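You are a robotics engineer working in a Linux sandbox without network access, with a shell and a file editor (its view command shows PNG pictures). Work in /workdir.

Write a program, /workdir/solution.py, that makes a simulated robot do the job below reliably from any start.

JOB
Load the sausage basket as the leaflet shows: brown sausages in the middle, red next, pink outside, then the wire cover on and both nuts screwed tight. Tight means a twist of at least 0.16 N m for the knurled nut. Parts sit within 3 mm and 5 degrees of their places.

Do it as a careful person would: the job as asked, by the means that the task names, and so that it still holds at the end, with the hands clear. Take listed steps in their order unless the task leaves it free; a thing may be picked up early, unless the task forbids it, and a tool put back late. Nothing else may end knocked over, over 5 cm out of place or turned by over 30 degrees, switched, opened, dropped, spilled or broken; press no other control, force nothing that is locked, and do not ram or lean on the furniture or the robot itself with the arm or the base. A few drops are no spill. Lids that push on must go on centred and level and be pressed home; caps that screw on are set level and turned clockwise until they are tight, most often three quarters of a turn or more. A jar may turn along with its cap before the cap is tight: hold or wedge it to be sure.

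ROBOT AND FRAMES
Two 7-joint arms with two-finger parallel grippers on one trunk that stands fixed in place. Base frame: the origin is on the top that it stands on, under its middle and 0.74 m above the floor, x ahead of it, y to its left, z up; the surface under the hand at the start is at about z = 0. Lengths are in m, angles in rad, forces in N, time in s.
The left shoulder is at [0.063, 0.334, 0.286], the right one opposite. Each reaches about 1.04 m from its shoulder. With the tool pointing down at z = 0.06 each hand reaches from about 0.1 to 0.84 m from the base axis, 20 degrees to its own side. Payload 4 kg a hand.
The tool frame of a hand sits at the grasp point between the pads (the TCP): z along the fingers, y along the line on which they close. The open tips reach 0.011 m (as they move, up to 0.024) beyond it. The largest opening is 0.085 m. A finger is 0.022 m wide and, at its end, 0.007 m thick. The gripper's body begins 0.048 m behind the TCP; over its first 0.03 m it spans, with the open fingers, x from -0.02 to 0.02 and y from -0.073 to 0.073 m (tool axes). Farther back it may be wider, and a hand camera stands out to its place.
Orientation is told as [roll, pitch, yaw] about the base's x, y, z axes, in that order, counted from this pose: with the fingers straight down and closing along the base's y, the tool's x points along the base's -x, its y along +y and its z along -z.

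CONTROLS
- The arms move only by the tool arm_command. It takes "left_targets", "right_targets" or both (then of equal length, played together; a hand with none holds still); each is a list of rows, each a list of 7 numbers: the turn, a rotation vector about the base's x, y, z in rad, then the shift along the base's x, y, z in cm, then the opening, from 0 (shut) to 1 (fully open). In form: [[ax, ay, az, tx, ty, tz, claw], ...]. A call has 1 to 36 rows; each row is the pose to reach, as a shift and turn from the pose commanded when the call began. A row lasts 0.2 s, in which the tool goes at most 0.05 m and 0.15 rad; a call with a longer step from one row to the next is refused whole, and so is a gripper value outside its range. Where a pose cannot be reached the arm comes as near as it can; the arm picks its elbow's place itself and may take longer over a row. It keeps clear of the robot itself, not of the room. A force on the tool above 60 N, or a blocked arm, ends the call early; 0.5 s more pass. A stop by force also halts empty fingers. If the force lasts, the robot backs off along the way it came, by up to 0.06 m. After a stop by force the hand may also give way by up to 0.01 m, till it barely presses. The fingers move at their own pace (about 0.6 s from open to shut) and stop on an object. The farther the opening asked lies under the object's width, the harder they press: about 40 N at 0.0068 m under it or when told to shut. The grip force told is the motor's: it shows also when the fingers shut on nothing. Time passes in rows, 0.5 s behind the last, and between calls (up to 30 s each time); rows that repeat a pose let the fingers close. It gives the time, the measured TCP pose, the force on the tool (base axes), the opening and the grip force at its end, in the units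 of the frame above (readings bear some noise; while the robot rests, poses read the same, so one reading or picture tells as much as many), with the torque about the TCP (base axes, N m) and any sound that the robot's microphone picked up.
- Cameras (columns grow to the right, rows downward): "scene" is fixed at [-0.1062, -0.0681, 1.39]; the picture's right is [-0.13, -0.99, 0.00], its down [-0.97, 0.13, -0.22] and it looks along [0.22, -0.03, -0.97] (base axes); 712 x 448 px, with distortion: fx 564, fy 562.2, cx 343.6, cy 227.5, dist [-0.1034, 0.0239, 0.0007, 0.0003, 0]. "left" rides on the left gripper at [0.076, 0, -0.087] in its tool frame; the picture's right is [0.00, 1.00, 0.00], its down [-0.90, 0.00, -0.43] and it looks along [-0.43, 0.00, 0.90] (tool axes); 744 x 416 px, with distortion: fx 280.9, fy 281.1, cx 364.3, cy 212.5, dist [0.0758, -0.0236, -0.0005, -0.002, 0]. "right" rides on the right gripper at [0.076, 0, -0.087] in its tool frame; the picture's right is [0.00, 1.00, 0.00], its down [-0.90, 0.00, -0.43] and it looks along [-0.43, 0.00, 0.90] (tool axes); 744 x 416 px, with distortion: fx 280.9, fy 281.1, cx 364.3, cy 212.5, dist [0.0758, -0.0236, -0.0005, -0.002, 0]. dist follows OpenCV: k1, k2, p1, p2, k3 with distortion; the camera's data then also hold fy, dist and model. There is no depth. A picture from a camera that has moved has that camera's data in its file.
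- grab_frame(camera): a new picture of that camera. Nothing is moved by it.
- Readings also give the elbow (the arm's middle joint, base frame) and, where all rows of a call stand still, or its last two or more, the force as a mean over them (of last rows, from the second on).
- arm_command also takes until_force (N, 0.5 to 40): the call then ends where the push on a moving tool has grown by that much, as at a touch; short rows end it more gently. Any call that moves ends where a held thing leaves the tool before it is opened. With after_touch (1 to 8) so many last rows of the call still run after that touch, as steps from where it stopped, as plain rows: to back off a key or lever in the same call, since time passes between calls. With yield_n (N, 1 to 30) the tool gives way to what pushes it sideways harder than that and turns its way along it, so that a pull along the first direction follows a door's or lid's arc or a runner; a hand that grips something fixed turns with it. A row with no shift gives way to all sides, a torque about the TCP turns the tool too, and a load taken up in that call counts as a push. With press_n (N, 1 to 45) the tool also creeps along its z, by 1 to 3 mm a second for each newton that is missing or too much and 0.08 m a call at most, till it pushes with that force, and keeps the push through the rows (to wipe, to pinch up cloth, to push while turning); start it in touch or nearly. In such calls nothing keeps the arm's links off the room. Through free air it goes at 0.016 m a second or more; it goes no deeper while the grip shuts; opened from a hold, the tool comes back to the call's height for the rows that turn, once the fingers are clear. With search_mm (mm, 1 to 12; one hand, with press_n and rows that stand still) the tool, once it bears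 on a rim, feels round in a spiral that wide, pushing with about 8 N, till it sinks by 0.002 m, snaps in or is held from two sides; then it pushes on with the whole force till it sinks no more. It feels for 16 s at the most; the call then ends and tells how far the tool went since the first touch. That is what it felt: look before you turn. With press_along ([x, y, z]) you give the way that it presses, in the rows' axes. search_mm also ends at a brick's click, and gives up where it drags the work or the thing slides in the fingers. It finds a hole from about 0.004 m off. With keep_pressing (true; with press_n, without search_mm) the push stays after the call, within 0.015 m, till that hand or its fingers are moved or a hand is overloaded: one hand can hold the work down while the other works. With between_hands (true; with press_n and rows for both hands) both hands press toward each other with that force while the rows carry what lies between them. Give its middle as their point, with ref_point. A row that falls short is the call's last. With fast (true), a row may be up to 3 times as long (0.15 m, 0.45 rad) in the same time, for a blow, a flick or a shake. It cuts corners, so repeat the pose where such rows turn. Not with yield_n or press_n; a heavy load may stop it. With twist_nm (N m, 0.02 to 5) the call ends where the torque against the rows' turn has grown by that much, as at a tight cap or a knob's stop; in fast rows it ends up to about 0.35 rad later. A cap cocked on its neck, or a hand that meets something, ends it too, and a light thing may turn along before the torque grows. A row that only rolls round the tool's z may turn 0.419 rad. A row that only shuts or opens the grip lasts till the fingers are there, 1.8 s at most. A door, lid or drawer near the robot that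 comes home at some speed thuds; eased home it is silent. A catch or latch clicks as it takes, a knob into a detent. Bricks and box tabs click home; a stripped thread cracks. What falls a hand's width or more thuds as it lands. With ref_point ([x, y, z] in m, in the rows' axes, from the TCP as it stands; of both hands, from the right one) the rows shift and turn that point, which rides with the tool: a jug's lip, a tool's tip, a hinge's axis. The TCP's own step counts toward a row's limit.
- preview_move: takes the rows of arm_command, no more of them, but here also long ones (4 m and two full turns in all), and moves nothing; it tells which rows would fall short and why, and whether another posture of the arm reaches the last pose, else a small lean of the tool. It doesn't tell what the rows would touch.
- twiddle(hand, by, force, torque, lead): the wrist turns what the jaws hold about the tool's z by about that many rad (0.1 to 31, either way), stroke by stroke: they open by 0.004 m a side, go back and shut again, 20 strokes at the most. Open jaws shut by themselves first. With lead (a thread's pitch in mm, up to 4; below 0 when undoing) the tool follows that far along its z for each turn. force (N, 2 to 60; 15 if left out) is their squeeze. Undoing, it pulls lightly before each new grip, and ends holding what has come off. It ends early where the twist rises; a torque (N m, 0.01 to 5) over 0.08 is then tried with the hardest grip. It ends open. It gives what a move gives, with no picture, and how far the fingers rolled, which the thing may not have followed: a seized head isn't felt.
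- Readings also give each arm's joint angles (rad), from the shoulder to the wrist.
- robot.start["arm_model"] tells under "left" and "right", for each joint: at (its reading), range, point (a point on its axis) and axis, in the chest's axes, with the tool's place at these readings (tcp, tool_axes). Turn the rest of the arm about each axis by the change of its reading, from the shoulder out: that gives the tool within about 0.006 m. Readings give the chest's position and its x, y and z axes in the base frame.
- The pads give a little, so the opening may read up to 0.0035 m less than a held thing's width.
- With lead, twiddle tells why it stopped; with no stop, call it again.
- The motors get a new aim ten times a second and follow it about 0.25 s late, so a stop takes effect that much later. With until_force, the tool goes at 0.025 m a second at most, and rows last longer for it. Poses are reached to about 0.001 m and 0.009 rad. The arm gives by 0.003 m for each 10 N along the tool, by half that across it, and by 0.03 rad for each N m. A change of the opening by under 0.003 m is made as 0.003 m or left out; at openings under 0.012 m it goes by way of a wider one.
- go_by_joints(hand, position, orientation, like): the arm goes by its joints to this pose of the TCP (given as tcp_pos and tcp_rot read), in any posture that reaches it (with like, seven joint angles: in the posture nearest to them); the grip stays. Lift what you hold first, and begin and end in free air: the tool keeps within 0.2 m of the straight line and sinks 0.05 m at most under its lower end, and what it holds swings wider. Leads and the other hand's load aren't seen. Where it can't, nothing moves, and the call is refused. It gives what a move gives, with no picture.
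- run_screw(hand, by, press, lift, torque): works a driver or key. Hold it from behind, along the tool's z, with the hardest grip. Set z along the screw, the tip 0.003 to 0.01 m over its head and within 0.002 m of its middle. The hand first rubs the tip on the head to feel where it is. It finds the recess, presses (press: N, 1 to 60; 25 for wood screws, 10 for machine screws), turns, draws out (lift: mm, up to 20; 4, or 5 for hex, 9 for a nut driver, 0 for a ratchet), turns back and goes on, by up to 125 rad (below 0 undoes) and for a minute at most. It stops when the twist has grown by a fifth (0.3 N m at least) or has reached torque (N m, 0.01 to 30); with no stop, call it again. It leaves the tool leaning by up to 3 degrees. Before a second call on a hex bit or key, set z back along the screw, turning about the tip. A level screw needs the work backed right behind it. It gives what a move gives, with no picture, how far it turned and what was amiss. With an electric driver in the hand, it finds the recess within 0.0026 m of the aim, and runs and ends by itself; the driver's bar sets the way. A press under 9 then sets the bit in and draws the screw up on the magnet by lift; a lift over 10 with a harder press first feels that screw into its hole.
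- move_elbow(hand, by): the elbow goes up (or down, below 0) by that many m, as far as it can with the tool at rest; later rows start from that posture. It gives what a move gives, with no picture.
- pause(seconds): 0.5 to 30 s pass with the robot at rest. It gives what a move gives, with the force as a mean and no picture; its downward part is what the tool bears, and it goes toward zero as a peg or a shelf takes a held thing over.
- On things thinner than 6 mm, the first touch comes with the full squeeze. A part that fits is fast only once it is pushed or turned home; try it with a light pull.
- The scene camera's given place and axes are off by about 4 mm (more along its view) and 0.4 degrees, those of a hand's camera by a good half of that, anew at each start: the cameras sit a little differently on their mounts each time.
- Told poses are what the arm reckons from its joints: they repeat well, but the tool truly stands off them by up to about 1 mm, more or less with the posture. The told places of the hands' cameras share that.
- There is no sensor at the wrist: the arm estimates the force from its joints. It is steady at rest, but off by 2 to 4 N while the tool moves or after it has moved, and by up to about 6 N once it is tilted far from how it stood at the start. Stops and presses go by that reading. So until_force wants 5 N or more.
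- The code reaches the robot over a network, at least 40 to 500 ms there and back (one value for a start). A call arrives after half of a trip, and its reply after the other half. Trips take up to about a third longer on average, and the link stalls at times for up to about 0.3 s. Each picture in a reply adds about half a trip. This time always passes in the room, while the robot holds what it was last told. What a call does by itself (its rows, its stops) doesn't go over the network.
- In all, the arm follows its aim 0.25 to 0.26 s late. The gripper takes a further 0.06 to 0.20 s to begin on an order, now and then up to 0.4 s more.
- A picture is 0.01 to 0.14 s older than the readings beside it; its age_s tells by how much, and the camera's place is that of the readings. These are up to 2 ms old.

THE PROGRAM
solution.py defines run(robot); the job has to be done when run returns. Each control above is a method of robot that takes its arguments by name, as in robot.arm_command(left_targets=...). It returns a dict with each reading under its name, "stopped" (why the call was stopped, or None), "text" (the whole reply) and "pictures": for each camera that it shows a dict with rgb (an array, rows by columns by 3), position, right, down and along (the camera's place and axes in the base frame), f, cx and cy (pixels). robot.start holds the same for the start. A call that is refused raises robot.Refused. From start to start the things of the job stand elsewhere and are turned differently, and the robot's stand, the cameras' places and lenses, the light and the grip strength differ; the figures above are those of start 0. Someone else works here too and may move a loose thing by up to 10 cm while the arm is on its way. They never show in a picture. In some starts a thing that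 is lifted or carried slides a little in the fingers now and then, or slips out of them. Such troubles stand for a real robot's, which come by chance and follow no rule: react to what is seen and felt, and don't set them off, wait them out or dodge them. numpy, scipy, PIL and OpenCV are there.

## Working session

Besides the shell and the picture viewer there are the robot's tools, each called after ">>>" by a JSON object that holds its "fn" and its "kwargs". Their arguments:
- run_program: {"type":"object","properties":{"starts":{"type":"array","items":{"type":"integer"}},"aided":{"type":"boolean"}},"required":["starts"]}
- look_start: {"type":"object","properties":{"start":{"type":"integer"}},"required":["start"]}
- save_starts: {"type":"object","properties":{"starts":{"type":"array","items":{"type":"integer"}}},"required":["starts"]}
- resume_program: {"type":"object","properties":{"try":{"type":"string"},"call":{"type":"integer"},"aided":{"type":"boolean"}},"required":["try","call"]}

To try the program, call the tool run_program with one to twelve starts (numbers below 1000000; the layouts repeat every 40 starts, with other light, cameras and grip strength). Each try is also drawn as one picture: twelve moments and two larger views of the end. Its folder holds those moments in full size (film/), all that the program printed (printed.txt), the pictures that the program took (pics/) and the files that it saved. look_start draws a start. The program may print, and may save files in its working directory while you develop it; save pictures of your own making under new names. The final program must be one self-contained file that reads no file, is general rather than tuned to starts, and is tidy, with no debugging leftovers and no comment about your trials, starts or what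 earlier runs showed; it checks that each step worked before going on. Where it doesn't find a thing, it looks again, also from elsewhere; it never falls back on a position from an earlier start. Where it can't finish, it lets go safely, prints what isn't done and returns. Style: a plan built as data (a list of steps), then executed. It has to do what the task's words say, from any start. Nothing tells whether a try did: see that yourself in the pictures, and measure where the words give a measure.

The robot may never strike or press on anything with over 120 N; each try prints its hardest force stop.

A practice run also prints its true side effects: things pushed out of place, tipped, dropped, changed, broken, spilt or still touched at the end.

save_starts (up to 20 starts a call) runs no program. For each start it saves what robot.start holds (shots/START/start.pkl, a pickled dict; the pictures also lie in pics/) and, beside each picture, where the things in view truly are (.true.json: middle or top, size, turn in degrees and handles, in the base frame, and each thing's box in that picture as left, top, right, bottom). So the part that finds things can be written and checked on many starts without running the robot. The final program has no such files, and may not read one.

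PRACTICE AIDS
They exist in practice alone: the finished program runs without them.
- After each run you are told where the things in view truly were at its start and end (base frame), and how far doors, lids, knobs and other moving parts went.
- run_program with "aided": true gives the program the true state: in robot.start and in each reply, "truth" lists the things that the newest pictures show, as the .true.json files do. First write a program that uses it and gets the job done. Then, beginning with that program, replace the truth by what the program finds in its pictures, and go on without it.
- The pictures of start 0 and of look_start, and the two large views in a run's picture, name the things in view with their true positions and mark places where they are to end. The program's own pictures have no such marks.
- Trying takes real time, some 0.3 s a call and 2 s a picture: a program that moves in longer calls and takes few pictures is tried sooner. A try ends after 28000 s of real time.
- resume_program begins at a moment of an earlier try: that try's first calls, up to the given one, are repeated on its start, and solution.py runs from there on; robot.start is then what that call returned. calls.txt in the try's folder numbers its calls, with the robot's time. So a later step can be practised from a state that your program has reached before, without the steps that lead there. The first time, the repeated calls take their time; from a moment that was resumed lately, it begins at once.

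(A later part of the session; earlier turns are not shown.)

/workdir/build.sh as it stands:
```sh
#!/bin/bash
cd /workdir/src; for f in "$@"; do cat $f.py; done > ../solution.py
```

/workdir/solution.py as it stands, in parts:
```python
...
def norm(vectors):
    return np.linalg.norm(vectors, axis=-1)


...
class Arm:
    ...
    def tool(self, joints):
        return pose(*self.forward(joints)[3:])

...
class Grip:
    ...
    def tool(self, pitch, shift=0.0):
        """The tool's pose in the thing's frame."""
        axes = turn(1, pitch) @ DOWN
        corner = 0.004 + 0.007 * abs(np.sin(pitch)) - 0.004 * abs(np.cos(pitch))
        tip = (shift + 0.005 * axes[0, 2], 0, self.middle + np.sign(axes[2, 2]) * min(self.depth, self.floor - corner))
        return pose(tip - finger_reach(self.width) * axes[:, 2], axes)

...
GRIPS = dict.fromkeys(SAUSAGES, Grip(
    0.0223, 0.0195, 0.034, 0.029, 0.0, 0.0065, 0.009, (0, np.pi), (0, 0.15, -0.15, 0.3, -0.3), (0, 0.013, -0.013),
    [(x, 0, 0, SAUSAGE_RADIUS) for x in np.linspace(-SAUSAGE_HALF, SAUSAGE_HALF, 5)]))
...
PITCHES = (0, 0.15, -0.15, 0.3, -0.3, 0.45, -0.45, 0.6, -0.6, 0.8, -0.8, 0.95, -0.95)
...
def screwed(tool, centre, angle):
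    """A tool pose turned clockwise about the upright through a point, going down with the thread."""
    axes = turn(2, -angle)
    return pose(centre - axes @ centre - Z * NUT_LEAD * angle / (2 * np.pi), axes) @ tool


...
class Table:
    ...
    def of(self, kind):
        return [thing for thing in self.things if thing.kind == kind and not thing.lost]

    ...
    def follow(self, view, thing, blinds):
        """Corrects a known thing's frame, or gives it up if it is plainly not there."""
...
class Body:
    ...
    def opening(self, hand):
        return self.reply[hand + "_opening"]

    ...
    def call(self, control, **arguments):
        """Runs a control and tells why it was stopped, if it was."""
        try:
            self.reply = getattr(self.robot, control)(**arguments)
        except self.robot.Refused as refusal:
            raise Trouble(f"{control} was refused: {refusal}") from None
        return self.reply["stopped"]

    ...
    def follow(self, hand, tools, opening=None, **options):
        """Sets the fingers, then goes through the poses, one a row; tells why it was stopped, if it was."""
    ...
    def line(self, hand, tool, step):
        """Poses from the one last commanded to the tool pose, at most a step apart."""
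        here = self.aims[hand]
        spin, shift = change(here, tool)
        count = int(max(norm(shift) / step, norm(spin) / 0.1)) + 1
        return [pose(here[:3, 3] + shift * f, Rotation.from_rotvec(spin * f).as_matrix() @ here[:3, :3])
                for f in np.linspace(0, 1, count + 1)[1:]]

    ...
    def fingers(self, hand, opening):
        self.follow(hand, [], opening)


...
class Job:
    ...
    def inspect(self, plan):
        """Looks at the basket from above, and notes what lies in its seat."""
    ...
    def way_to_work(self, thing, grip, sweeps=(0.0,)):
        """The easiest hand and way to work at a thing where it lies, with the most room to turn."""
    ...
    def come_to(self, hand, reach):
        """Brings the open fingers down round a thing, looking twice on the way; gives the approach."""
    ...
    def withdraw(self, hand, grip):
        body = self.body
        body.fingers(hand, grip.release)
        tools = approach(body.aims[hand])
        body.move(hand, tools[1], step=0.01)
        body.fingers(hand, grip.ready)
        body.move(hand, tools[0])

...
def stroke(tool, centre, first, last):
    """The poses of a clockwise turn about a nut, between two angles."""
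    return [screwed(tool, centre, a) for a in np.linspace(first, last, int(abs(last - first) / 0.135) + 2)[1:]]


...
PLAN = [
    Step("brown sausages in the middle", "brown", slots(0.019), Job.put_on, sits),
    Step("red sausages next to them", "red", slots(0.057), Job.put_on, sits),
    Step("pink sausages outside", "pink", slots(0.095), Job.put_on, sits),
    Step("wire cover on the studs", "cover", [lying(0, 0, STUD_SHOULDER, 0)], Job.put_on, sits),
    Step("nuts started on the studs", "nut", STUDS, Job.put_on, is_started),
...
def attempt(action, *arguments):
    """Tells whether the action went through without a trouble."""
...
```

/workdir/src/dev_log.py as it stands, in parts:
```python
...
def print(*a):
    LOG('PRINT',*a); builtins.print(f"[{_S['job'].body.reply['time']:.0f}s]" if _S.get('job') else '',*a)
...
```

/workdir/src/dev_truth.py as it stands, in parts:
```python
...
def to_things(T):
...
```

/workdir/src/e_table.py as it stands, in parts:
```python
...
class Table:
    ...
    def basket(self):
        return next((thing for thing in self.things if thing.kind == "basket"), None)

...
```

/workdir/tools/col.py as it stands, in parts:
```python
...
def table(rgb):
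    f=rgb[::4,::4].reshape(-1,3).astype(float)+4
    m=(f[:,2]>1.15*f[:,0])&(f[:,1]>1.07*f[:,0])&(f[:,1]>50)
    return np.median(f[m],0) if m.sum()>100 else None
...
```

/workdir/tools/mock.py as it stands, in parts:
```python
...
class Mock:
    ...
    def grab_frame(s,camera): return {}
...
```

```bash
cd /workdir; cp solution.py final_041.py; cat > src/exp11.py <<'E'

def _run(robot):
    global PITCHES
    job=Job(robot); body=job.body; attempt(job.survey,['basket','cover','nut']); job.inspect(PLAN); PITCHES=(0,); grip=GRIPS['nut']
    for nut in job.table.of('nut'):
      try:
        hand,reach=job.way_to_work(nut,grip,(1.4,1.0,0.6))
        def yaw():
            t=[t for t in robot.grab_frame(camera=hand)['truth'] if t['name']=='knurled nut']
            return min(t,key=lambda t:norm(np.array(t['centre'])-nut.place))['yaw']
        start=job.come_to(hand,reach)[2]; out=[f'as left {yaw()}']
        for tq in (0.16,0.2):
            body.follow(hand,body.line(hand,screwed(start,nut.place,0.6),0.01),grip.release); body.fingers(hand,0)
            body.follow(hand,stroke(start,nut.place,0.6,0)); body.fingers(hand,grip.release); out.append(f'undone {yaw()}')
            body.call('twiddle',hand=hand,by=1.5,torque=tq,lead=1.0); out.append(f'at {tq}: {yaw()}')
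            body.asked[hand]=body.opening(hand); body.aims[hand]=body.tool(hand)
        print(hand,out); job.withdraw(hand,grip)
      except Trouble as e: print(e)
E
cat b.sh; ./build.sh a_head b_arm c_things d_view e_table f_body g_job dev_truth dev_log exp11; tail -1 runs/040_start203/calls.txt runs/040_start205/calls.txt runs/040_start201/calls.txt 2>/dev/null || for r in 203 205 201; do tail -n1 runs/040_start$r/calls.txt; done
```

```text
#!/bin/bash
cd /workdir; ./build.sh a_head b_arm c_things d_view e_table f_body g_job dev_truth dev_log && python -c "import solution"
371 1038.4 s go_by_joints
367 826.6 s go_by_joints
352 867.1 s go_by_joints
```

```bash
cd /workdir; ls runs | tail -3; tail -18 solution.py | cut -c1-160; md5sum final_041.py runs/041_start210/solution.py
```

```text
041_start219
041_start220
041_start221

def _run(robot):
    global PITCHES
    job=Job(robot); body=job.body; attempt(job.survey,['basket','cover','nut']); job.inspect(PLAN); PITCHES=(0,); grip=GRIPS['nut']
    for nut in job.table.of('nut'):
      try:
        hand,reach=job.way_to_work(nut,grip,(1.4,1.0,0.6))
        def yaw():
            t=[t for t in robot.grab_frame(camera=hand)['truth'] if t['name']=='knurled nut']
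            return min(t,key=lambda t:norm(np.array(t['centre'])-nut.place))['yaw']
        start=job.come_to(hand,reach)[2]; out=[f'as left {yaw()}']
        for tq in (0.16,0.2):
            body.follow(hand,body.line(hand,screwed(start,nut.place,0.6),0.01),grip.release); body.fingers(hand,0)
            body.follow(hand,stroke(start,nut.place,0.6,0)); body.fingers(hand,grip.release); out.append(f'undone {yaw()}')
            body.call('twiddle',hand=hand,by=1.5,torque=tq,lead=1.0); out.append(f'at {tq}: {yaw()}')
            body.asked[hand]=body.opening(hand); body.aims[hand]=body.tool(hand)
        print(hand,out); job.withdraw(hand,grip)
      except Trouble as e: print(e)
05c71994cf6be6cab5239f78d9eab862  final_041.py
05c71994cf6be6cab5239f78d9eab862  runs/041_start210/solution.py
```

>>> {"fn": "resume_program", "kwargs": {"try": "040_start203", "call": 371, "aided": true}}

```text
start 203: the program ran to its end; ended at 1291 s after 86 calls; force stops 0; side effects: none; picture: runs/042_start203/film.png
truly, at the start (base frame, m): sausage basket middle [0.27, -0.066, 0.026], turned -90.0 degrees; pork sausage middle [0.379, 0.172, 0.02], turned -38.0 degrees; chorizo sausage middle [0.089, 0.173, 0.012], turned 64.0 degrees; beef sausage middle [0.224, 0.156, 0.02], turned -162.0 degrees; beef sausage middle [0.309, -0.329, 0.02], turned -3.0 degrees; chorizo sausage middle [0.53, -0.353, 0.012], turned -77.0 degrees; pork sausage middle [0.19, -0.314, 0.02], turned -13.0 degrees; wire cover middle [0.422, -0.066, 0.022], turned -90.0 degrees; knurled nut middle [0.17, 0.014, 0.008], turned 37.0 degrees; knurled nut middle [0.48, -0.296, 0.008], turned -140.0 degrees; leaflet middle [0.587, -0.046, 0.133], turned -90.0 degrees; meat board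 middle [0.25, -0.322, 0.004], turned -98.0 degrees; meat board middle [0.302, 0.161, 0.004], turned -91.0 degrees; courgette slice middle [0.406, 0.328, 0.022], turned -130.0 degrees
truly, at the end (base frame, m): sausage basket middle [0.27, -0.066, 0.026], turned -90.0 degrees; pork sausage middle [0.27, 0.029, 0.026], turned -90.0 degrees; chorizo sausage middle [0.27, -0.009, 0.026], turned 90.0 degrees; beef sausage middle [0.27, -0.047, 0.026], turned -90.0 degrees; beef sausage middle [0.269, -0.085, 0.026], turned -90.0 degrees; chorizo sausage middle [0.27, -0.123, 0.026], turned -90.0 degrees; pork sausage middle [0.27, -0.161, 0.026], turned -89.0 degrees; wire cover middle [0.27, -0.066, 0.061], turned -90.0 degrees; knurled nut middle [0.27, -0.193, 0.051], turned 57.0 degrees; knurled nut middle [0.27, 0.061, 0.051], turned -103.0 degrees; meat board middle [0.25, -0.322, 0.004], turned -98.0 degrees; leaflet middle [0.587, -0.046, 0.133], turned -90.0 degrees; meat board middle [0.302, 0.161, 0.004], turned -91.0 degrees
[1204s] right ['as left -112.0', 'undone -78.0', 'at 0.16: -97.0', 'undone -73.0', 'at 0.2: -104.0']
[1283s] left ['as left 45.0', 'undone 72.0', 'at 0.16: 61.0', 'undone 96.0', 'at 0.2: 57.0']
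[1291s] looks 23 cpu 43
```

>>> {"fn": "resume_program", "kwargs": {"try": "040_start201", "call": 352, "aided": true}}

```text
start 201: the program crashed; ended at 990 s after 32 calls; force stops 0; side effects: none; picture: runs/043_start201/film.png
truly, at the start (base frame, m): sausage basket middle [0.254, -0.169, 0.026], turned -90.0 degrees; pork sausage middle [0.421, 0.091, 0.012], turned 133.0 degrees; chorizo sausage middle [0.131, 0.159, 0.012], turned -35.0 degrees; beef sausage middle [0.216, 0.044, 0.02], turned 72.0 degrees; beef sausage middle [0.316, -0.417, 0.02], turned 1.0 degrees; chorizo sausage middle [0.256, -0.413, 0.02], turned -4.0 degrees; pork sausage middle [0.196, -0.409, 0.02], turned -9.0 degrees; wire cover middle [0.395, -0.187, 0.022], turned -89.0 degrees; knurled nut middle [0.44, -0.02, 0.008], turned -85.0 degrees; knurled nut middle [0.441, -0.434, 0.008], turned 85.0 degrees; leaflet middle [0.6, -0.126, 0.133], turned -88.0 degrees; meat board middle [0.246, 0.077, 0.004], turned -76.0 degrees; meat board middle [0.256, -0.413, 0.004], turned -94.0 degrees; courgette slice middle [0.406, 0.228, 0.022], turned -130.0 degrees; corn wheel middle [0.33, 0.228, 0.023], turned 110.0 degrees; onion slice middle [0.254, 0.228, 0.02], turned -10.0 degrees
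truly, at the end (base frame, m): sausage basket middle [0.254, -0.169, 0.026], turned -90.0 degrees; pork sausage middle [0.254, -0.074, 0.026], turned 90.0 degrees; chorizo sausage middle [0.254, -0.112, 0.026], turned 90.0 degrees; beef sausage middle [0.254, -0.149, 0.026], turned 90.0 degrees; beef sausage middle [0.254, -0.188, 0.026], turned -90.0 degrees; chorizo sausage middle [0.253, -0.227, 0.026], turned -90.0 degrees; pork sausage middle [0.254, -0.264, 0.026], turned -90.0 degrees; wire cover middle [0.254, -0.169, 0.061], turned -91.0 degrees; knurled nut middle [0.255, -0.042, 0.051], turned -88.0 degrees; knurled nut middle [0.253, -0.296, 0.051], turned 41.0 degrees; meat board middle [0.246, 0.077, 0.004], turned -76.0 degrees; leaflet middle [0.6, -0.126, 0.133], turned -88.0 degrees; corn wheel middle [0.33, 0.228, 0.023], turned 110.0 degrees; onion slice middle [0.254, 0.228, 0.02], turned -10.0 degrees; courgette slice middle [0.406, 0.228, 0.022], turned -130.0 degrees; meat board middle [0.256, -0.413, 0.004], turned -94.0 degrees
[990s] not found: basket, cover, brown, red, pink
[990s] looks 9 cpu 71
Traceback (most recent call last):
  File "solution.py", line 1898, in run
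    try: _run(_Robot(robot))
         ~~~~^^^^^^^^^^^^^^^
  File "solution.py", line 1904, in _run
    job=Job(robot); body=job.body; attempt(job.survey,['basket','cover','nut']); job.inspect(PLAN); PITCHES=(0,); grip=GRIPS['nut']
                                                                                 ~~~~~~~~~~~^^^^^^
  File "solution.py", line 1867, in g
    r=f(self,*a,**k)
  File "solution.py", line 1355, in inspect
    points = carry(self.table.basket.frame, top)
                   ^^^^^^^^^^^^^^^^^^^^^^^
AttributeError: 'NoneType' object has no attribute 'frame'
```

```bash
cd /workdir; cat src/dev_truth.py | cut -c1-220; python - <<'E'
p='src/exp11.py'; s=open(p).read()
s=s.replace("attempt(job.survey,['basket','cover','nut']); job.inspect(PLAN); ","job.table.things=[t for t in to_things(robot.start['truth'])[0]]; print([t.kind for t in job.table.things]); ")
s=s.replace("      try:\n","      try:\n        nut.turned=40.0; nut.doubt=job.table.basket.doubt=0.002\n")
open(p,'w').write(s)
E
./build.sh a_head b_arm c_things d_view e_table f_body g_job dev_truth dev_log exp11
```

```text
KIND={'beef sausage':'brown','chorizo sausage':'red','pork sausage':'pink','knurled nut':'nut','wire cover':'cover','sausage basket':'basket'}
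def to_things(T):
    out=[];leaf=[]
    for t in T:
        k=KIND.get(t['name']); c=t['centre']; a=np.radians(t['yaw'])
        if t['name']=='leaflet': leaf.append(lying(c[0],c[1],0,a+np.pi/2)@lying(-0.095,0,0,0))
        if not k: continue
        if k in('cover','basket'): f=lying(c[0],c[1],c[2]-t['size'][2]/2,a)
        elif k=='nut': f=lying(*c,0)
        else: f=lying(*c,a+np.pi/2)
        th=Thing(k,f); th.tilt=t['tilt']; out.append(th)
    return out,leaf
```

>>> {"fn": "resume_program", "kwargs": {"try": "040_start201", "call": 352, "aided": true}}

```text
start 201: the program ran to its end; ended at 995 s after 57 calls; force stops 0; side effects: none; picture: runs/044_start201/film.png
truly, at the start (base frame, m): sausage basket middle [0.254, -0.169, 0.026], turned -90.0 degrees; pork sausage middle [0.421, 0.091, 0.012], turned 133.0 degrees; chorizo sausage middle [0.131, 0.159, 0.012], turned -35.0 degrees; beef sausage middle [0.216, 0.044, 0.02], turned 72.0 degrees; beef sausage middle [0.316, -0.417, 0.02], turned 1.0 degrees; chorizo sausage middle [0.256, -0.413, 0.02], turned -4.0 degrees; pork sausage middle [0.196, -0.409, 0.02], turned -9.0 degrees; wire cover middle [0.395, -0.187, 0.022], turned -89.0 degrees; knurled nut middle [0.44, -0.02, 0.008], turned -85.0 degrees; knurled nut middle [0.441, -0.434, 0.008], turned 85.0 degrees; leaflet middle [0.6, -0.126, 0.133], turned -88.0 degrees; meat board middle [0.246, 0.077, 0.004], turned -76.0 degrees; meat board middle [0.256, -0.413, 0.004], turned -94.0 degrees; courgette slice middle [0.406, 0.228, 0.022], turned -130.0 degrees; corn wheel middle [0.33, 0.228, 0.023], turned 110.0 degrees; onion slice middle [0.254, 0.228, 0.02], turned -10.0 degrees
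truly, at the end (base frame, m): sausage basket middle [0.254, -0.169, 0.026], turned -90.0 degrees; pork sausage middle [0.254, -0.074, 0.026], turned 90.0 degrees; chorizo sausage middle [0.254, -0.112, 0.026], turned 90.0 degrees; beef sausage middle [0.254, -0.15, 0.026], turned 90.0 degrees; beef sausage middle [0.254, -0.188, 0.026], turned -90.0 degrees; chorizo sausage middle [0.254, -0.227, 0.026], turned -90.0 degrees; pork sausage middle [0.254, -0.265, 0.026], turned -90.0 degrees; wire cover middle [0.254, -0.17, 0.061], turned -91.0 degrees; knurled nut middle [0.255, -0.042, 0.051], turned -84.0 degrees; knurled nut middle [0.254, -0.296, 0.051], turned 43.0 degrees; meat board middle [0.256, -0.413, 0.004], turned -94.0 degrees; leaflet middle [0.6, -0.126, 0.133], turned -88.0 degrees; meat board middle [0.246, 0.077, 0.004], turned -76.0 degrees
[868s] ['basket', 'pink', 'red', 'brown', 'brown', 'red', 'pink', 'cover', 'nut', 'nut']
[930s] left ['as left -88.0', 'undone -78.0', 'at 0.16: -81.0', 'undone -46.0', 'at 0.2: -84.0']
[989s] left ['as left 41.0', 'undone 73.0', 'at 0.16: 46.0', 'undone 75.0', 'at 0.2: 43.0']
[995s] looks 14 cpu 9
```

```bash
cd /workdir; ./build.sh a_head b_arm c_things d_view e_table f_body g_job; md5sum solution.py final_041.py
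```

```text
05c71994cf6be6cab5239f78d9eab862  solution.py
05c71994cf6be6cab5239f78d9eab862  final_041.py
```

>>> {"fn": "run_program", "kwargs": {"starts": [222,223,224,225,226,227,228,229,230,231,232,233]}}

```text
start 222: the program ran to its end; ended at 923 s after 389 calls; force stops 0; side effects: none; picture: runs/045_start222/film.png
truly, at the start (base frame, m): sausage basket middle [0.214, -0.026, 0.026], turned -98.0 degrees; pork sausage middle [0.429, 0.283, 0.017], turned 48.0 degrees; chorizo sausage middle [0.21, 0.249, 0.017], turned -99.0 degrees; beef sausage middle [0.317, 0.248, 0.02], turned -3.0 degrees; beef sausage middle [0.302, -0.278, 0.02], turned 2.0 degrees; chorizo sausage middle [0.242, -0.275, 0.02], turned -3.0 degrees; pork sausage middle [0.018, -0.154, 0.012], turned -36.0 degrees; wire cover middle [0.365, -0.02, 0.022], turned -90.0 degrees; knurled nut middle [0.186, 0.18, 0.008], turned -96.0 degrees; knurled nut middle [0.375, -0.306, 0.008], turned -166.0 degrees; leaflet middle [0.555, -0.091, 0.133], turned -88.0 degrees; meat board middle [0.317, 0.248, 0.004], turned -93.0 degrees; meat board middle [0.242, -0.275, 0.004], turned -93.0 degrees; courgette slice middle [0.356, 0.378, 0.022], turned -130.0 degrees; corn wheel middle [0.28, 0.378, 0.023], turned 110.0 degrees
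truly, at the end (base frame, m): sausage basket middle [0.214, -0.027, 0.026], turned -98.0 degrees; pork sausage middle [0.226, 0.068, 0.026], turned -98.0 degrees; chorizo sausage middle [0.222, 0.03, 0.026], turned -98.0 degrees; beef sausage middle [0.216, -0.008, 0.026], turned 82.0 degrees; beef sausage middle [0.21, -0.046, 0.026], turned -98.0 degrees; chorizo sausage middle [0.206, -0.084, 0.026], turned -98.0 degrees; pork sausage middle [0.201, -0.121, 0.026], turned -98.0 degrees; wire cover middle [0.213, -0.027, 0.061], turned -98.0 degrees; knurled nut middle [0.231, 0.099, 0.051], turned -131.0 degrees; knurled nut middle [0.196, -0.153, 0.051], turned 109.0 degrees

start 223: the program ran to its end; ended at 1148 s after 465 calls; force stops 0; side effects: none; picture: runs/045_start223/film.png
truly, at the start (base frame, m): sausage basket middle [0.221, -0.265, 0.026], turned -96.0 degrees; pork sausage middle [0.427, 0.013, 0.012], turned -104.0 degrees; chorizo sausage middle [0.136, 0.086, 0.016], turned -14.0 degrees; beef sausage middle [0.217, -0.006, 0.02], turned 3.0 degrees; beef sausage middle [0.449, -0.449, 0.012], turned -113.0 degrees; chorizo sausage middle [0.294, -0.538, 0.02], turned 88.0 degrees; pork sausage middle [0.028, -0.488, 0.012], turned -170.0 degrees; wire cover middle [0.37, -0.253, 0.022], turned -91.0 degrees; knurled nut middle [0.403, -0.066, 0.008], turned 73.0 degrees; knurled nut middle [0.469, -0.55, 0.008], turned 147.0 degrees; courgette slice middle [0.406, 0.128, 0.022], turned -130.0 degrees; corn wheel middle [0.33, 0.128, 0.023], turned 110.0 degrees; meat board middle [0.217, -0.006, 0.004], turned -87.0 degrees; onion slice middle [0.254, 0.128, 0.02], turned -10.0 degrees; meat board middle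 [0.285, -0.508, 0.004], turned -90.0 degrees; leaflet middle [0.614, -0.27, 0.133], turned -90.0 degrees
truly, at the end (base frame, m): sausage basket middle [0.22, -0.265, 0.026], turned -96.0 degrees; pork sausage middle [0.23, -0.171, 0.026], turned 84.0 degrees; chorizo sausage middle [0.226, -0.208, 0.026], turned 84.0 degrees; beef sausage middle [0.222, -0.246, 0.026], turned 84.0 degrees; beef sausage middle [0.217, -0.284, 0.026], turned -96.0 degrees; chorizo sausage middle [0.214, -0.323, 0.026], turned 84.0 degrees; pork sausage middle [0.21, -0.359, 0.026], turned -96.0 degrees; wire cover middle [0.22, -0.266, 0.061], turned -96.0 degrees; knurled nut middle [0.233, -0.139, 0.051], turned 40.0 degrees; knurled nut middle [0.206, -0.391, 0.051], turned 23.0 degrees
no clear way for the arm

start 224: the program ran to its end; ended at 1039 s after 430 calls; force stops 0; side effects: none; picture: runs/045_start224/film.png
truly, at the start (base frame, m): sausage basket middle [0.237, -0.074, 0.026], turned -97.0 degrees; pork sausage middle [0.394, 0.197, 0.018], turned -103.0 degrees; chorizo sausage middle [0.19, 0.152, 0.018], turned -73.0 degrees; beef sausage middle [0.292, 0.162, 0.02], turned -3.0 degrees; beef sausage middle [0.437, -0.308, 0.02], turned 7.0 degrees; chorizo sausage middle [0.377, -0.31, 0.02], turned 2.0 degrees; pork sausage middle [0.317, -0.313, 0.02], turned -3.0 degrees; wire cover middle [0.414, -0.072, 0.022], turned -90.0 degrees; knurled nut middle [0.107, 0.083, 0.008], turned 170.0 degrees; knurled nut middle [0.244, -0.338, 0.008], turned 159.0 degrees; leaflet middle [0.606, -0.073, 0.133], turned -89.0 degrees; meat board middle [0.377, -0.31, 0.004], turned -88.0 degrees; meat board middle [0.292, 0.162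, 0.004], turned -93.0 degrees; courgette slice middle [0.406, 0.328, 0.022], turned -130.0 degrees
truly, at the end (base frame, m): sausage basket middle [0.237, -0.074, 0.026], turned -97.0 degrees; pork sausage middle [0.248, 0.02, 0.026], turned -97.0 degrees; chorizo sausage middle [0.244, -0.017, 0.026], turned -97.0 degrees; beef sausage middle [0.239, -0.055, 0.026], turned -97.0 degrees; beef sausage middle [0.235, -0.092, 0.026], turned -97.0 degrees; chorizo sausage middle [0.23, -0.131, 0.026], turned -97.0 degrees; pork sausage middle [0.226, -0.168, 0.026], turned -97.0 degrees; wire cover middle [0.237, -0.073, 0.061], turned -97.0 degrees; knurled nut middle [0.252, 0.052, 0.051], turned 145.0 degrees; knurled nut middle [0.222, -0.2, 0.051], turned 133.0 degrees
stopped in row 4 (right hand): the held thing left the tool; the commanded pose is now the measured one
the brown is not in the fingers
stopped in row 5 (right hand): the held thing left the tool; the commanded pose is now the measured one
the nut is not in the fingers

start 225: the program ran to its end; ended at 1111 s after 475 calls; force stops 0; side effects: none; picture: runs/045_start225/film.png
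truly, at the start (base frame, m): sausage basket middle [0.24, -0.573, 0.026], turned -85.0 degrees; pork sausage middle [0.44, -0.274, 0.012], turned 119.0 degrees; chorizo sausage middle [0.209, -0.382, 0.02], turned -110.0 degrees; beef sausage middle [0.299, -0.334, 0.02], turned -1.0 degrees; beef sausage middle [0.29, -0.84, 0.02], turned 5.0 degrees; chorizo sausage middle [0.23, -0.84, 0.02], turned 0.0 degrees; wire cover middle [0.416, -0.616, 0.022], turned -84.0 degrees; knurled nut middle [0.29, -0.235, 0.008], turned -92.0 degrees; knurled nut middle [0.469, -0.819, 0.008], turned 57.0 degrees; leaflet middle [0.601, -0.576, 0.133], turned -89.0 degrees; onion slice middle [0.406, -0.022, 0.02], turned 150.0 degrees; courgette slice middle [0.33, -0.022, 0.022], turned 30.0 degrees; corn wheel middle [0.406, -0.097, 0.023], turned -170.0 degrees; onion slice middle [0.33, -0.097, 0.02], turned 70.0 degrees; corn wheel middle [0.254, -0.022, 0.023], turned -90.0 degrees; vegetable board middle [0.33, -0.097, 0.004], turned -90.0 degrees
truly, at the end (base frame, m): sausage basket middle [0.24, -0.571, 0.026], turned -85.0 degrees; pork sausage middle [0.231, -0.476, 0.026], turned 95.0 degrees; chorizo sausage middle [0.234, -0.515, 0.026], turned -85.0 degrees; beef sausage middle [0.239, -0.552, 0.026], turned -84.0 degrees; beef sausage middle [0.242, -0.59, 0.026], turned -84.0 degrees; chorizo sausage middle [0.246, -0.627, 0.026], turned -85.0 degrees; pork sausage middle [0.25, -0.666, 0.026], turned 95.0 degrees; wire cover middle [0.24, -0.572, 0.061], turned -85.0 degrees; knurled nut middle [0.228, -0.445, 0.051], turned -134.0 degrees; knurled nut middle [0.252, -0.698, 0.051], turned 102.0 degrees
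stopped in row 4 (right hand): the held thing left the tool; the commanded pose is now the measured one
the red is not in the fingers
stopped (right hand): the held thing left the tool; the commanded pose is now the measured one
the red is not in the fingers
something is in the fingers' way at the red
stopped in row 4 (right hand): the held thing left the tool; the commanded pose is now the measured one
the pink is not in the fingers

start 226: the program ran to its end; ended at 896 s after 376 calls; force stops 0; side effects: none; picture: runs/045_start226/film.png
truly, at the start (base frame, m): sausage basket middle [0.26, -0.07, 0.026], turned -90.0 degrees; pork sausage middle [0.347, 0.249, 0.012], turned 42.0 degrees; chorizo sausage middle [0.135, 0.208, 0.02], turned 4.0 degrees; beef sausage middle [0.195, 0.206, 0.02], turned -1.0 degrees; beef sausage middle [0.314, -0.345, 0.02], turned 5.0 degrees; chorizo sausage middle [0.45, -0.363, 0.012], turned -120.0 degrees; pork sausage middle [0.134, -0.13, 0.012], turned -145.0 degrees; wire cover middle [0.422, -0.073, 0.022], turned -99.0 degrees; knurled nut middle [0.404, 0.236, 0.008], turned 168.0 degrees; knurled nut middle [0.477, -0.291, 0.008], turned 177.0 degrees; leaflet middle [0.614, -0.088, 0.133], turned -90.0 degrees; courgette slice middle [0.406, 0.328, 0.022], turned -130.0 degrees; corn wheel middle [0.33, 0.328, 0.023], turned 110.0 degrees; meat board middle [0.254, -0.345, 0.004], turned -90.0 degrees; meat board middle [0.195, 0.206, 0.004], turned -91.0 degrees; onion slice middle [0.254, 0.328, 0.02], turned -10.0 degrees
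truly, at the end (base frame, m): sausage basket middle [0.26, -0.069, 0.026], turned -90.0 degrees; pork sausage middle [0.26, 0.025, 0.026], turned 90.0 degrees; chorizo sausage middle [0.259, -0.012, 0.026], turned 90.0 degrees; beef sausage middle [0.259, -0.05, 0.026], turned -90.0 degrees; beef sausage middle [0.259, -0.089, 0.026], turned -90.0 degrees; chorizo sausage middle [0.26, -0.127, 0.026], turned -90.0 degrees; pork sausage middle [0.26, -0.164, 0.026], turned -90.0 degrees; wire cover middle [0.259, -0.07, 0.061], turned -90.0 degrees; knurled nut middle [0.26, -0.196, 0.051], turned 117.0 degrees; knurled nut middle [0.26, 0.058, 0.051], turned -149.0 degrees
the brown is not where it was

start 227: the program ran to its end; ended at 1176 s after 504 calls; force stops 0; side effects: none; picture: runs/045_start227/film.png
truly, at the start (base frame, m): sausage basket middle [0.247, -0.275, 0.026], turned -88.0 degrees; pork sausage middle [0.349, 0.045, 0.019], turned 99.0 degrees; chorizo sausage middle [0.088, -0.077, 0.012], turned -131.0 degrees; beef sausage middle [0.265, -0.022, 0.02], turned 12.0 degrees; beef sausage middle [0.398, -0.481, 0.012], turned -11.0 degrees; chorizo sausage middle [0.301, -0.553, 0.02], turned -171.0 degrees; pork sausage middle [0.172, -0.544, 0.02], turned 54.0 degrees; wire cover middle [0.396, -0.268, 0.022], turned -92.0 degrees; knurled nut middle [0.447, 0.022, 0.008], turned 96.0 degrees; knurled nut middle [0.397, -0.575, 0.008], turned 64.0 degrees; leaflet middle [0.607, -0.273, 0.133], turned -88.0 degrees; meat board middle [0.253, -0.507, 0.004], turned -85.0 degrees; courgette slice middle [0.406, 0.128, 0.022], turned -130.0 degrees; corn wheel middle [0.33, 0.128, 0.023], turned 110.0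 degrees; corn wheel middle [0.406, 0.203, 0.023], turned -170.0 degrees; meat board middle [0.265, -0.022, 0.004], turned -78.0 degrees
truly, at the end (base frame, m): sausage basket middle [0.246, -0.274, 0.026], turned -88.0 degrees; pork sausage middle [0.244, -0.179, 0.026], turned -88.0 degrees; chorizo sausage middle [0.246, -0.216, 0.026], turned 92.0 degrees; beef sausage middle [0.244, -0.255, 0.026], turned 92.0 degrees; beef sausage middle [0.247, -0.292, 0.026], turned -88.0 degrees; chorizo sausage middle [0.248, -0.33, 0.026], turned 92.0 degrees; pork sausage middle [0.248, -0.368, 0.026], turned 92.0 degrees; wire cover middle [0.246, -0.274, 0.061], turned -88.0 degrees; knurled nut middle [0.242, -0.147, 0.051], turned 79.0 degrees; knurled nut middle [0.25, -0.401, 0.051], turned 16.0 degrees
stopped in row 4 (left hand): the held thing left the tool; the commanded pose is now the measured one
the red is not in the fingers
stopped in row 5 (left hand): the held thing left the tool; the commanded pose is now the measured one
the red is not in the fingers
stopped in row 4 (right hand): the held thing left the tool; the commanded pose is now the measured one
the red is not in the fingers
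the red is not where it was
stopped (right hand): the held thing left the tool; the commanded pose is now the measured one
the red is not in the fingers

start 228: the program ran to its end; ended at 845 s after 394 calls; force stops 0; side effects: none; picture: runs/045_start228/film.png
truly, at the start (base frame, m): sausage basket middle [0.238, -0.075, 0.026], turned -81.0 degrees; pork sausage middle [0.358, 0.197, 0.012], turned -5.0 degrees; chorizo sausage middle [0.09, 0.21, 0.018], turned 98.0 degrees; beef sausage middle [0.194, 0.179, 0.02], turned -4.0 degrees; beef sausage middle [0.329, -0.333, 0.02], turned 9.0 degrees; chorizo sausage middle [0.27, -0.337, 0.02], turned 4.0 degrees; pork sausage middle [0.21, -0.34, 0.02], turned -1.0 degrees; wire cover middle [0.441, -0.063, 0.022], turned -90.0 degrees; knurled nut middle [0.485, 0.219, 0.008], turned 38.0 degrees; knurled nut middle [0.403, -0.248, 0.008], turned 55.0 degrees; leaflet middle [0.614, -0.07, 0.133], turned -90.0 degrees; meat board middle [0.194, 0.179, 0.004], turned -94.0 degrees; meat board middle [0.27, -0.337, 0.004], turned -86.0 degrees; courgette slice middle [0.406, 0.328, 0.022], turned -130.0 degrees; corn wheel middle [0.33, 0.328, 0.023], turned 110.0 degrees; onion slice middle [0.254, 0.328, 0.02], turned -10.0 degrees
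truly, at the end (base frame, m): sausage basket middle [0.238, -0.076, 0.026], turned -81.0 degrees; pork sausage middle [0.223, 0.018, 0.026], turned -81.0 degrees; chorizo sausage middle [0.228, -0.02, 0.026], turned -81.0 degrees; beef sausage middle [0.235, -0.058, 0.026], turned 99.0 degrees; beef sausage middle [0.241, -0.095, 0.026], turned -81.0 degrees; chorizo sausage middle [0.248, -0.133, 0.026], turned -81.0 degrees; pork sausage middle [0.253, -0.169, 0.026], turned -81.0 degrees; wire cover middle [0.238, -0.076, 0.061], turned -81.0 degrees; knurled nut middle [0.259, -0.201, 0.051], turned -31.0 degrees; knurled nut middle [0.217, 0.05, 0.051], turned -15.0 degrees

start 229: the program ran to its end; ended at 966 s after 382 calls; force stops 0; side effects: none; picture: runs/045_start229/film.png
truly, at the start (base frame, m): sausage basket middle [0.241, -0.455, 0.026], turned -89.0 degrees; pork sausage middle [0.261, -0.185, 0.02], turned -166.0 degrees; chorizo sausage middle [0.092, -0.149, 0.012], turned 12.0 degrees; beef sausage middle [0.209, -0.2, 0.02], turned 3.0 degrees; beef sausage middle [0.378, -0.713, 0.02], turned -4.0 degrees; chorizo sausage middle [0.297, -0.733, 0.02], turned 14.0 degrees; pork sausage middle [0.116, -0.655, 0.012], turned 26.0 degrees; wire cover middle [0.415, -0.47, 0.022], turned -90.0 degrees; knurled nut middle [0.382, -0.278, 0.008], turned 166.0 degrees; knurled nut middle [0.572, -0.692, 0.008], turned -21.0 degrees; corn wheel middle [0.406, 0.003, 0.023], turned -170.0 degrees; courgette slice middle [0.406, -0.072, 0.022], turned -130.0 degrees; corn wheel middle [0.33, -0.072, 0.023], turned 110.0 degrees; onion slice middle [0.33, 0.003, 0.02], turned 70.0 degrees; vegetable board middle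 [0.33, 0.003, 0.004], turned -90.0 degrees; onion slice middle [0.406, 0.078, 0.02], turned 150.0 degrees
truly, at the end (base frame, m): sausage basket middle [0.241, -0.454, 0.026], turned -89.0 degrees; pork sausage middle [0.242, -0.549, 0.026], turned 91.0 degrees; chorizo sausage middle [0.24, -0.397, 0.026], turned -89.0 degrees; beef sausage middle [0.241, -0.436, 0.026], turned -89.0 degrees; beef sausage middle [0.242, -0.474, 0.026], turned 91.0 degrees; chorizo sausage middle [0.241, -0.512, 0.026], turned 91.0 degrees; pork sausage middle [0.239, -0.36, 0.026], turned 91.0 degrees; wire cover middle [0.24, -0.455, 0.061], turned 91.0 degrees; knurled nut middle [0.242, -0.581, 0.051], turned 82.0 degrees; knurled nut middle [0.239, -0.327, 0.051], turned 138.0 degrees
the brown is not where it was

start 230: the program ran to its end; ended at 915 s after 380 calls; force stops 0; side effects: none; picture: runs/045_start230/film.png
truly, at the start (base frame, m): sausage basket middle [0.265, -0.457, 0.026], turned -87.0 degrees; pork sausage middle [0.399, -0.184, 0.02], turned 39.0 degrees; chorizo sausage middle [0.114, -0.198, 0.012], turned -22.0 degrees; beef sausage middle [0.333, -0.213, 0.02], turned 3.0 degrees; beef sausage middle [0.243, -0.713, 0.02], turned 3.0 degrees; chorizo sausage middle [0.443, -0.752, 0.012], turned -93.0 degrees; pork sausage middle [0.064, -0.652, 0.016], turned -107.0 degrees; wire cover middle [0.412, -0.46, 0.022], turned -90.0 degrees; knurled nut middle [0.478, -0.175, 0.008], turned -156.0 degrees; knurled nut middle [0.424, -0.693, 0.008], turned -121.0 degrees; courgette slice middle [0.406, -0.072, 0.022], turned -130.0 degrees; corn wheel middle [0.406, 0.003, 0.023], turned -170.0 degrees; leaflet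 middle [0.588, -0.483, 0.133], turned -88.0 degrees; corn wheel middle [0.33, -0.072, 0.023], turned 110.0 degrees; onion slice middle [0.406, 0.078, 0.02], turned 150.0 degrees; onion slice middle [0.33, 0.003, 0.02], turned 70.0 degrees
truly, at the end (base frame, m): sausage basket middle [0.265, -0.457, 0.026], turned -88.0 degrees; pork sausage middle [0.269, -0.552, 0.026], turned -88.0 degrees; chorizo sausage middle [0.263, -0.4, 0.026], turned -88.0 degrees; beef sausage middle [0.266, -0.476, 0.026], turned -88.0 degrees; beef sausage middle [0.264, -0.438, 0.026], turned -88.0 degrees; chorizo sausage middle [0.268, -0.515, 0.026], turned 92.0 degrees; pork sausage middle [0.261, -0.363, 0.026], turned -88.0 degrees; wire cover middle [0.266, -0.458, 0.061], turned 92.0 degrees; knurled nut middle [0.26, -0.33, 0.051], turned 129.0 degrees; knurled nut middle [0.27, -0.584, 0.051], turned -49.0 degrees
the pink is not where it was

start 231: the program ran to its end; ended at 913 s after 373 calls; force stops 0; side effects: none; picture: runs/045_start231/film.png
truly, at the start (base frame, m): sausage basket middle [0.226, -0.028, 0.026], turned -86.0 degrees; pork sausage middle [0.353, 0.249, 0.02], turned -162.0 degrees; chorizo sausage middle [0.235, 0.235, 0.02], turned -169.0 degrees; beef sausage middle [0.088, 0.102, 0.012], turned -50.0 degrees; beef sausage middle [0.398, -0.207, 0.012], turned -91.0 degrees; chorizo sausage middle [0.235, -0.258, 0.02], turned 0.0 degrees; pork sausage middle [0.062, -0.178, 0.012], turned -138.0 degrees; wire cover middle [0.365, -0.02, 0.022], turned -90.0 degrees; knurled nut middle [0.414, 0.16, 0.008], turned -132.0 degrees; knurled nut middle [0.421, -0.289, 0.008], turned 119.0 degrees; leaflet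 middle [0.564, -0.02, 0.133], turned -90.0 degrees; meat board middle [0.287, 0.218, 0.004], turned -90.0 degrees; meat board middle [0.235, -0.258, 0.004], turned -90.0 degrees; courgette slice middle [0.356, 0.378, 0.022], turned -130.0 degrees; corn wheel middle [0.28, 0.378, 0.023], turned 110.0 degrees; corn wheel middle [0.356, 0.453, 0.023], turned -170.0 degrees
truly, at the end (base frame, m): sausage basket middle [0.225, -0.029, 0.026], turned -85.0 degrees; pork sausage middle [0.218, 0.066, 0.026], turned -85.0 degrees; chorizo sausage middle [0.22, 0.027, 0.026], turned 95.0 degrees; beef sausage middle [0.222, -0.011, 0.026], turned -85.0 degrees; beef sausage middle [0.226, -0.048, 0.026], turned -85.0 degrees; chorizo sausage middle [0.228, -0.086, 0.026], turned -85.0 degrees; pork sausage middle [0.232, -0.124, 0.026], turned 94.0 degrees; wire cover middle [0.225, -0.03, 0.061], turned -85.0 degrees; knurled nut middle [0.214, 0.097, 0.051], turned -146.0 degrees; knurled nut middle [0.235, -0.156, 0.051], turned 77.0 degrees

start 232: the program ran to its end; ended at 1549 s after 527 calls; force stops 0; side effects: none; picture: runs/045_start232/film.png
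truly, at the start (base frame, m): sausage basket middle [0.267, -0.059, 0.026], turned -91.0 degrees; pork sausage middle [0.253, 0.167, 0.02], turned -7.0 degrees; chorizo sausage middle [0.091, 0.205, 0.018], turned 54.0 degrees; beef sausage middle [0.193, 0.169, 0.02], turned -2.0 degrees; beef sausage middle [0.447, -0.285, 0.012], turned -130.0 degrees; chorizo sausage middle [0.265, -0.329, 0.02], turned 9.0 degrees; pork sausage middle [0.175, -0.306, 0.02], turned 42.0 degrees; wire cover middle [0.41, 0.001, 0.022], turned -89.0 degrees; knurled nut middle [0.49, 0.196, 0.008], turned -142.0 degrees; knurled nut middle [0.131, -0.09, 0.008], turned -179.0 degrees; leaflet middle [0.61, -0.083, 0.133], turned -91.0 degrees; meat board middle [0.265, -0.329, 0.004], turned -81.0 degrees; courgette slice middle [0.406, 0.328, 0.022], turned -130.0 degrees; corn wheel middle [0.33, 0.328, 0.023], turned 110.0 degrees; corn wheel middle [0.406, 0.403, 0.023], turned -170.0 degrees
truly, at the end (base frame, m): sausage basket middle [0.267, -0.059, 0.026], turned -91.0 degrees; pork sausage middle [0.253, 0.167, 0.02], turned -7.0 degrees; chorizo sausage middle [0.027, 0.058, 0.012], turned 38.0 degrees; beef sausage middle [0.267, -0.039, 0.026], turned -91.0 degrees; beef sausage middle [0.266, -0.078, 0.026], turned -91.0 degrees; chorizo sausage middle [0.267, -0.115, 0.026], turned -93.0 degrees; pork sausage middle [0.175, -0.306, 0.02], turned 42.0 degrees; wire cover middle [0.41, 0.001, 0.022], turned -89.0 degrees; knurled nut middle [0.49, 0.196, 0.008], turned -142.0 degrees; knurled nut middle [0.131, -0.09, 0.008], turned -179.0 degrees
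the red is not where it was
stopped in row 5 (right hand): the held thing left the tool; the commanded pose is now the measured one
the red is not in the fingers
not found: red
not found: red
not found: red
the red is not in the fingers
not found: red
not found: red
not found: red
no clear way for the arm
not found: red
not found: red
not found: red
not found: red
not found: red
not found: red
not found: red
the arm came to another posture
not found: red
the arm came to another posture
not found: red
not found: red
Not done: red sausages next to them
Not done: pink sausages outside
Not done: wire cover on the studs
Not done: nuts started on the studs
Not done: nuts screwed tight

start 233: the program ran to its end; ended at 914 s after 362 calls; force stops 0; side effects: none; picture: runs/045_start233/film.png
truly, at the start (base frame, m): sausage basket middle [0.278, -0.133, 0.026], turned -91.0 degrees; pork sausage middle [0.469, 0.086, 0.012], turned -74.0 degrees; chorizo sausage middle [0.175, 0.16, 0.02], turned 13.0 degrees; beef sausage middle [0.256, 0.111, 0.02], turned 2.0 degrees; beef sausage middle [0.336, -0.369, 0.02], turned 7.0 degrees; chorizo sausage middle [0.276, -0.371, 0.02], turned 2.0 degrees; pork sausage middle [0.105, -0.171, 0.012], turned 19.0 degrees; wire cover middle [0.415, -0.12, 0.022], turned -90.0 degrees; knurled nut middle [0.447, 0.206, 0.008], turned 145.0 degrees; knurled nut middle [0.433, -0.378, 0.008], turned 164.0 degrees; leaflet middle [0.598, -0.18, 0.133], turned -88.0 degrees; meat board middle [0.276, -0.371, 0.004], turned -88.0 degrees; courgette slice middle [0.406, 0.278, 0.022], turned -130.0 degrees; meat board middle [0.256, 0.111, 0.004], turned -88.0 degrees; corn wheel middle [0.33, 0.278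, 0.023], turned 110.0 degrees; corn wheel middle [0.406, 0.353, 0.023], turned -170.0 degrees
truly, at the end (base frame, m): sausage basket middle [0.278, -0.133, 0.026], turned -91.0 degrees; pork sausage middle [0.28, -0.038, 0.026], turned -91.0 degrees; chorizo sausage middle [0.279, -0.076, 0.026], turned 89.0 degrees; beef sausage middle [0.277, -0.113, 0.026], turned -91.0 degrees; beef sausage middle [0.278, -0.151, 0.026], turned -91.0 degrees; chorizo sausage middle [0.276, -0.19, 0.026], turned 89.0 degrees; pork sausage middle [0.276, -0.228, 0.026], turned -91.0 degrees; wire cover middle [0.278, -0.134, 0.061], turned -91.0 degrees; knurled nut middle [0.281, -0.006, 0.051], turned 95.0 degrees; knurled nut middle [0.275, -0.26, 0.051], turned 112.0 degrees
the red is not where it was
```

```bash
cd /workdir && md5sum solution.py final_041.py && ls runs | tail -30 && ls runs/045_start232 && cat runs/045_start232/printed.txt | head -80
```

```text
05c71994cf6be6cab5239f78d9eab862  solution.py
05c71994cf6be6cab5239f78d9eab862  final_041.py
040_start207
040_start208
040_start209
041_start210
041_start211
041_start212
041_start213
041_start214
041_start215
041_start216
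041_start217
041_start218
041_start219
041_start220
041_start221
042_start203
043_start201
044_start201
045_start222
045_start223
045_start224
045_start225
045_start226
045_start227
045_start228
045_start229
045_start230
045_start231
045_start232
045_start233
calls.txt
film
film.png
pics
printed.txt
solution.py
the red is not where it was
stopped in row 5 (right hand): the held thing left the tool; the commanded pose is now the measured one
the red is not in the fingers
not found: red
not found: red
not found: red
the red is not in the fingers
not found: red
not found: red
not found: red
no clear way for the arm
not found: red
not found: red
not found: red
not found: red
not found: red
not found: red
not found: red
the arm came to another posture
not found: red
the arm came to another posture
not found: red
not found: red
Not done: red sausages next to them
Not done: pink sausages outside
Not done: wire cover on the studs
Not done: nuts started on the studs
Not done: nuts screwed tight
```

```bash
cd /workdir && cat tools/endstate.py
```

```text
"""offsets of the parts from their seats: from an aided run's last truth, or from pasted text on stdin"""
import sys,re,pickle,numpy as np
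SEAT={'beef':(0.019,0.026),'chorizo':(0.057,0.026),'pork':(0.095,0.026),'wire':(0,0.061),'knurled':(0.127,0.0515)}
def report(name,T):
    B=[t for t in T if t[0]=='sausage'][0]; P=[t for t in T if t[0] in SEAT]; best=None
    for yaw in B[2]+np.linspace(-.5,.5,11):
        a=np.radians(yaw); R=np.array([[np.cos(a),np.sin(a)],[-np.sin(a),np.cos(a)]]); out=[]
        for k,c,y in P:
            p=R@(np.array(c[:2])-B[1][:2]); e=np.array([abs(p[0])-SEAT[k][0],p[1],c[2]-SEAT[k][1]])*1000
            out.append((k[:4]+'+-'[int(p[0]<0)],np.linalg.norm(e),0 if k=='knurled' else abs((y-B[2]+90)%180-90),e))
        s=sum(o[1]**2 for o in out if o[0][0] in'kw')+1e-3*abs(yaw-B[2])
        if best is None or s<best[0]: best=(s,out)
    out=best[1]; ok=len({o[0] for o in out})==9 and all(o[1]<3 and o[2]<5 for o in out)
    print(name,'OK ' if ok else 'BAD',len(out),f'max {max(o[1] for o in out):.1f} mm {max(o[2] for o in out):.0f} deg',*[f'{o[0]}{o[3].round(1)}' for o in out if o[1]>2])
if len(sys.argv)>1:
    for run in sys.argv[1:]:
        R=pickle.load(open(f'{run}/rec.pkl','rb')); T=[r['truth'] for n,k,r in R if n=='grab_frame'][-1]
        try: report(run,[(t['name'].split()[0],t['centre'],t['yaw']) for t in T])
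        except Exception as e: print(run,'??',e)
else:
    for line in sys.stdin:
        if ':' not in line: continue
        name,rest=line.split(':',1); T=[]
        for part in rest.split(';'):
            w=part.split(); T.append(({k[0]:k for k in [*SEAT,'sausage']}[w[0][0]],[float(x)/1000 for x in w[1:4]],float(w[4]) if len(w)>4 else 0))
        report(name,T)
```

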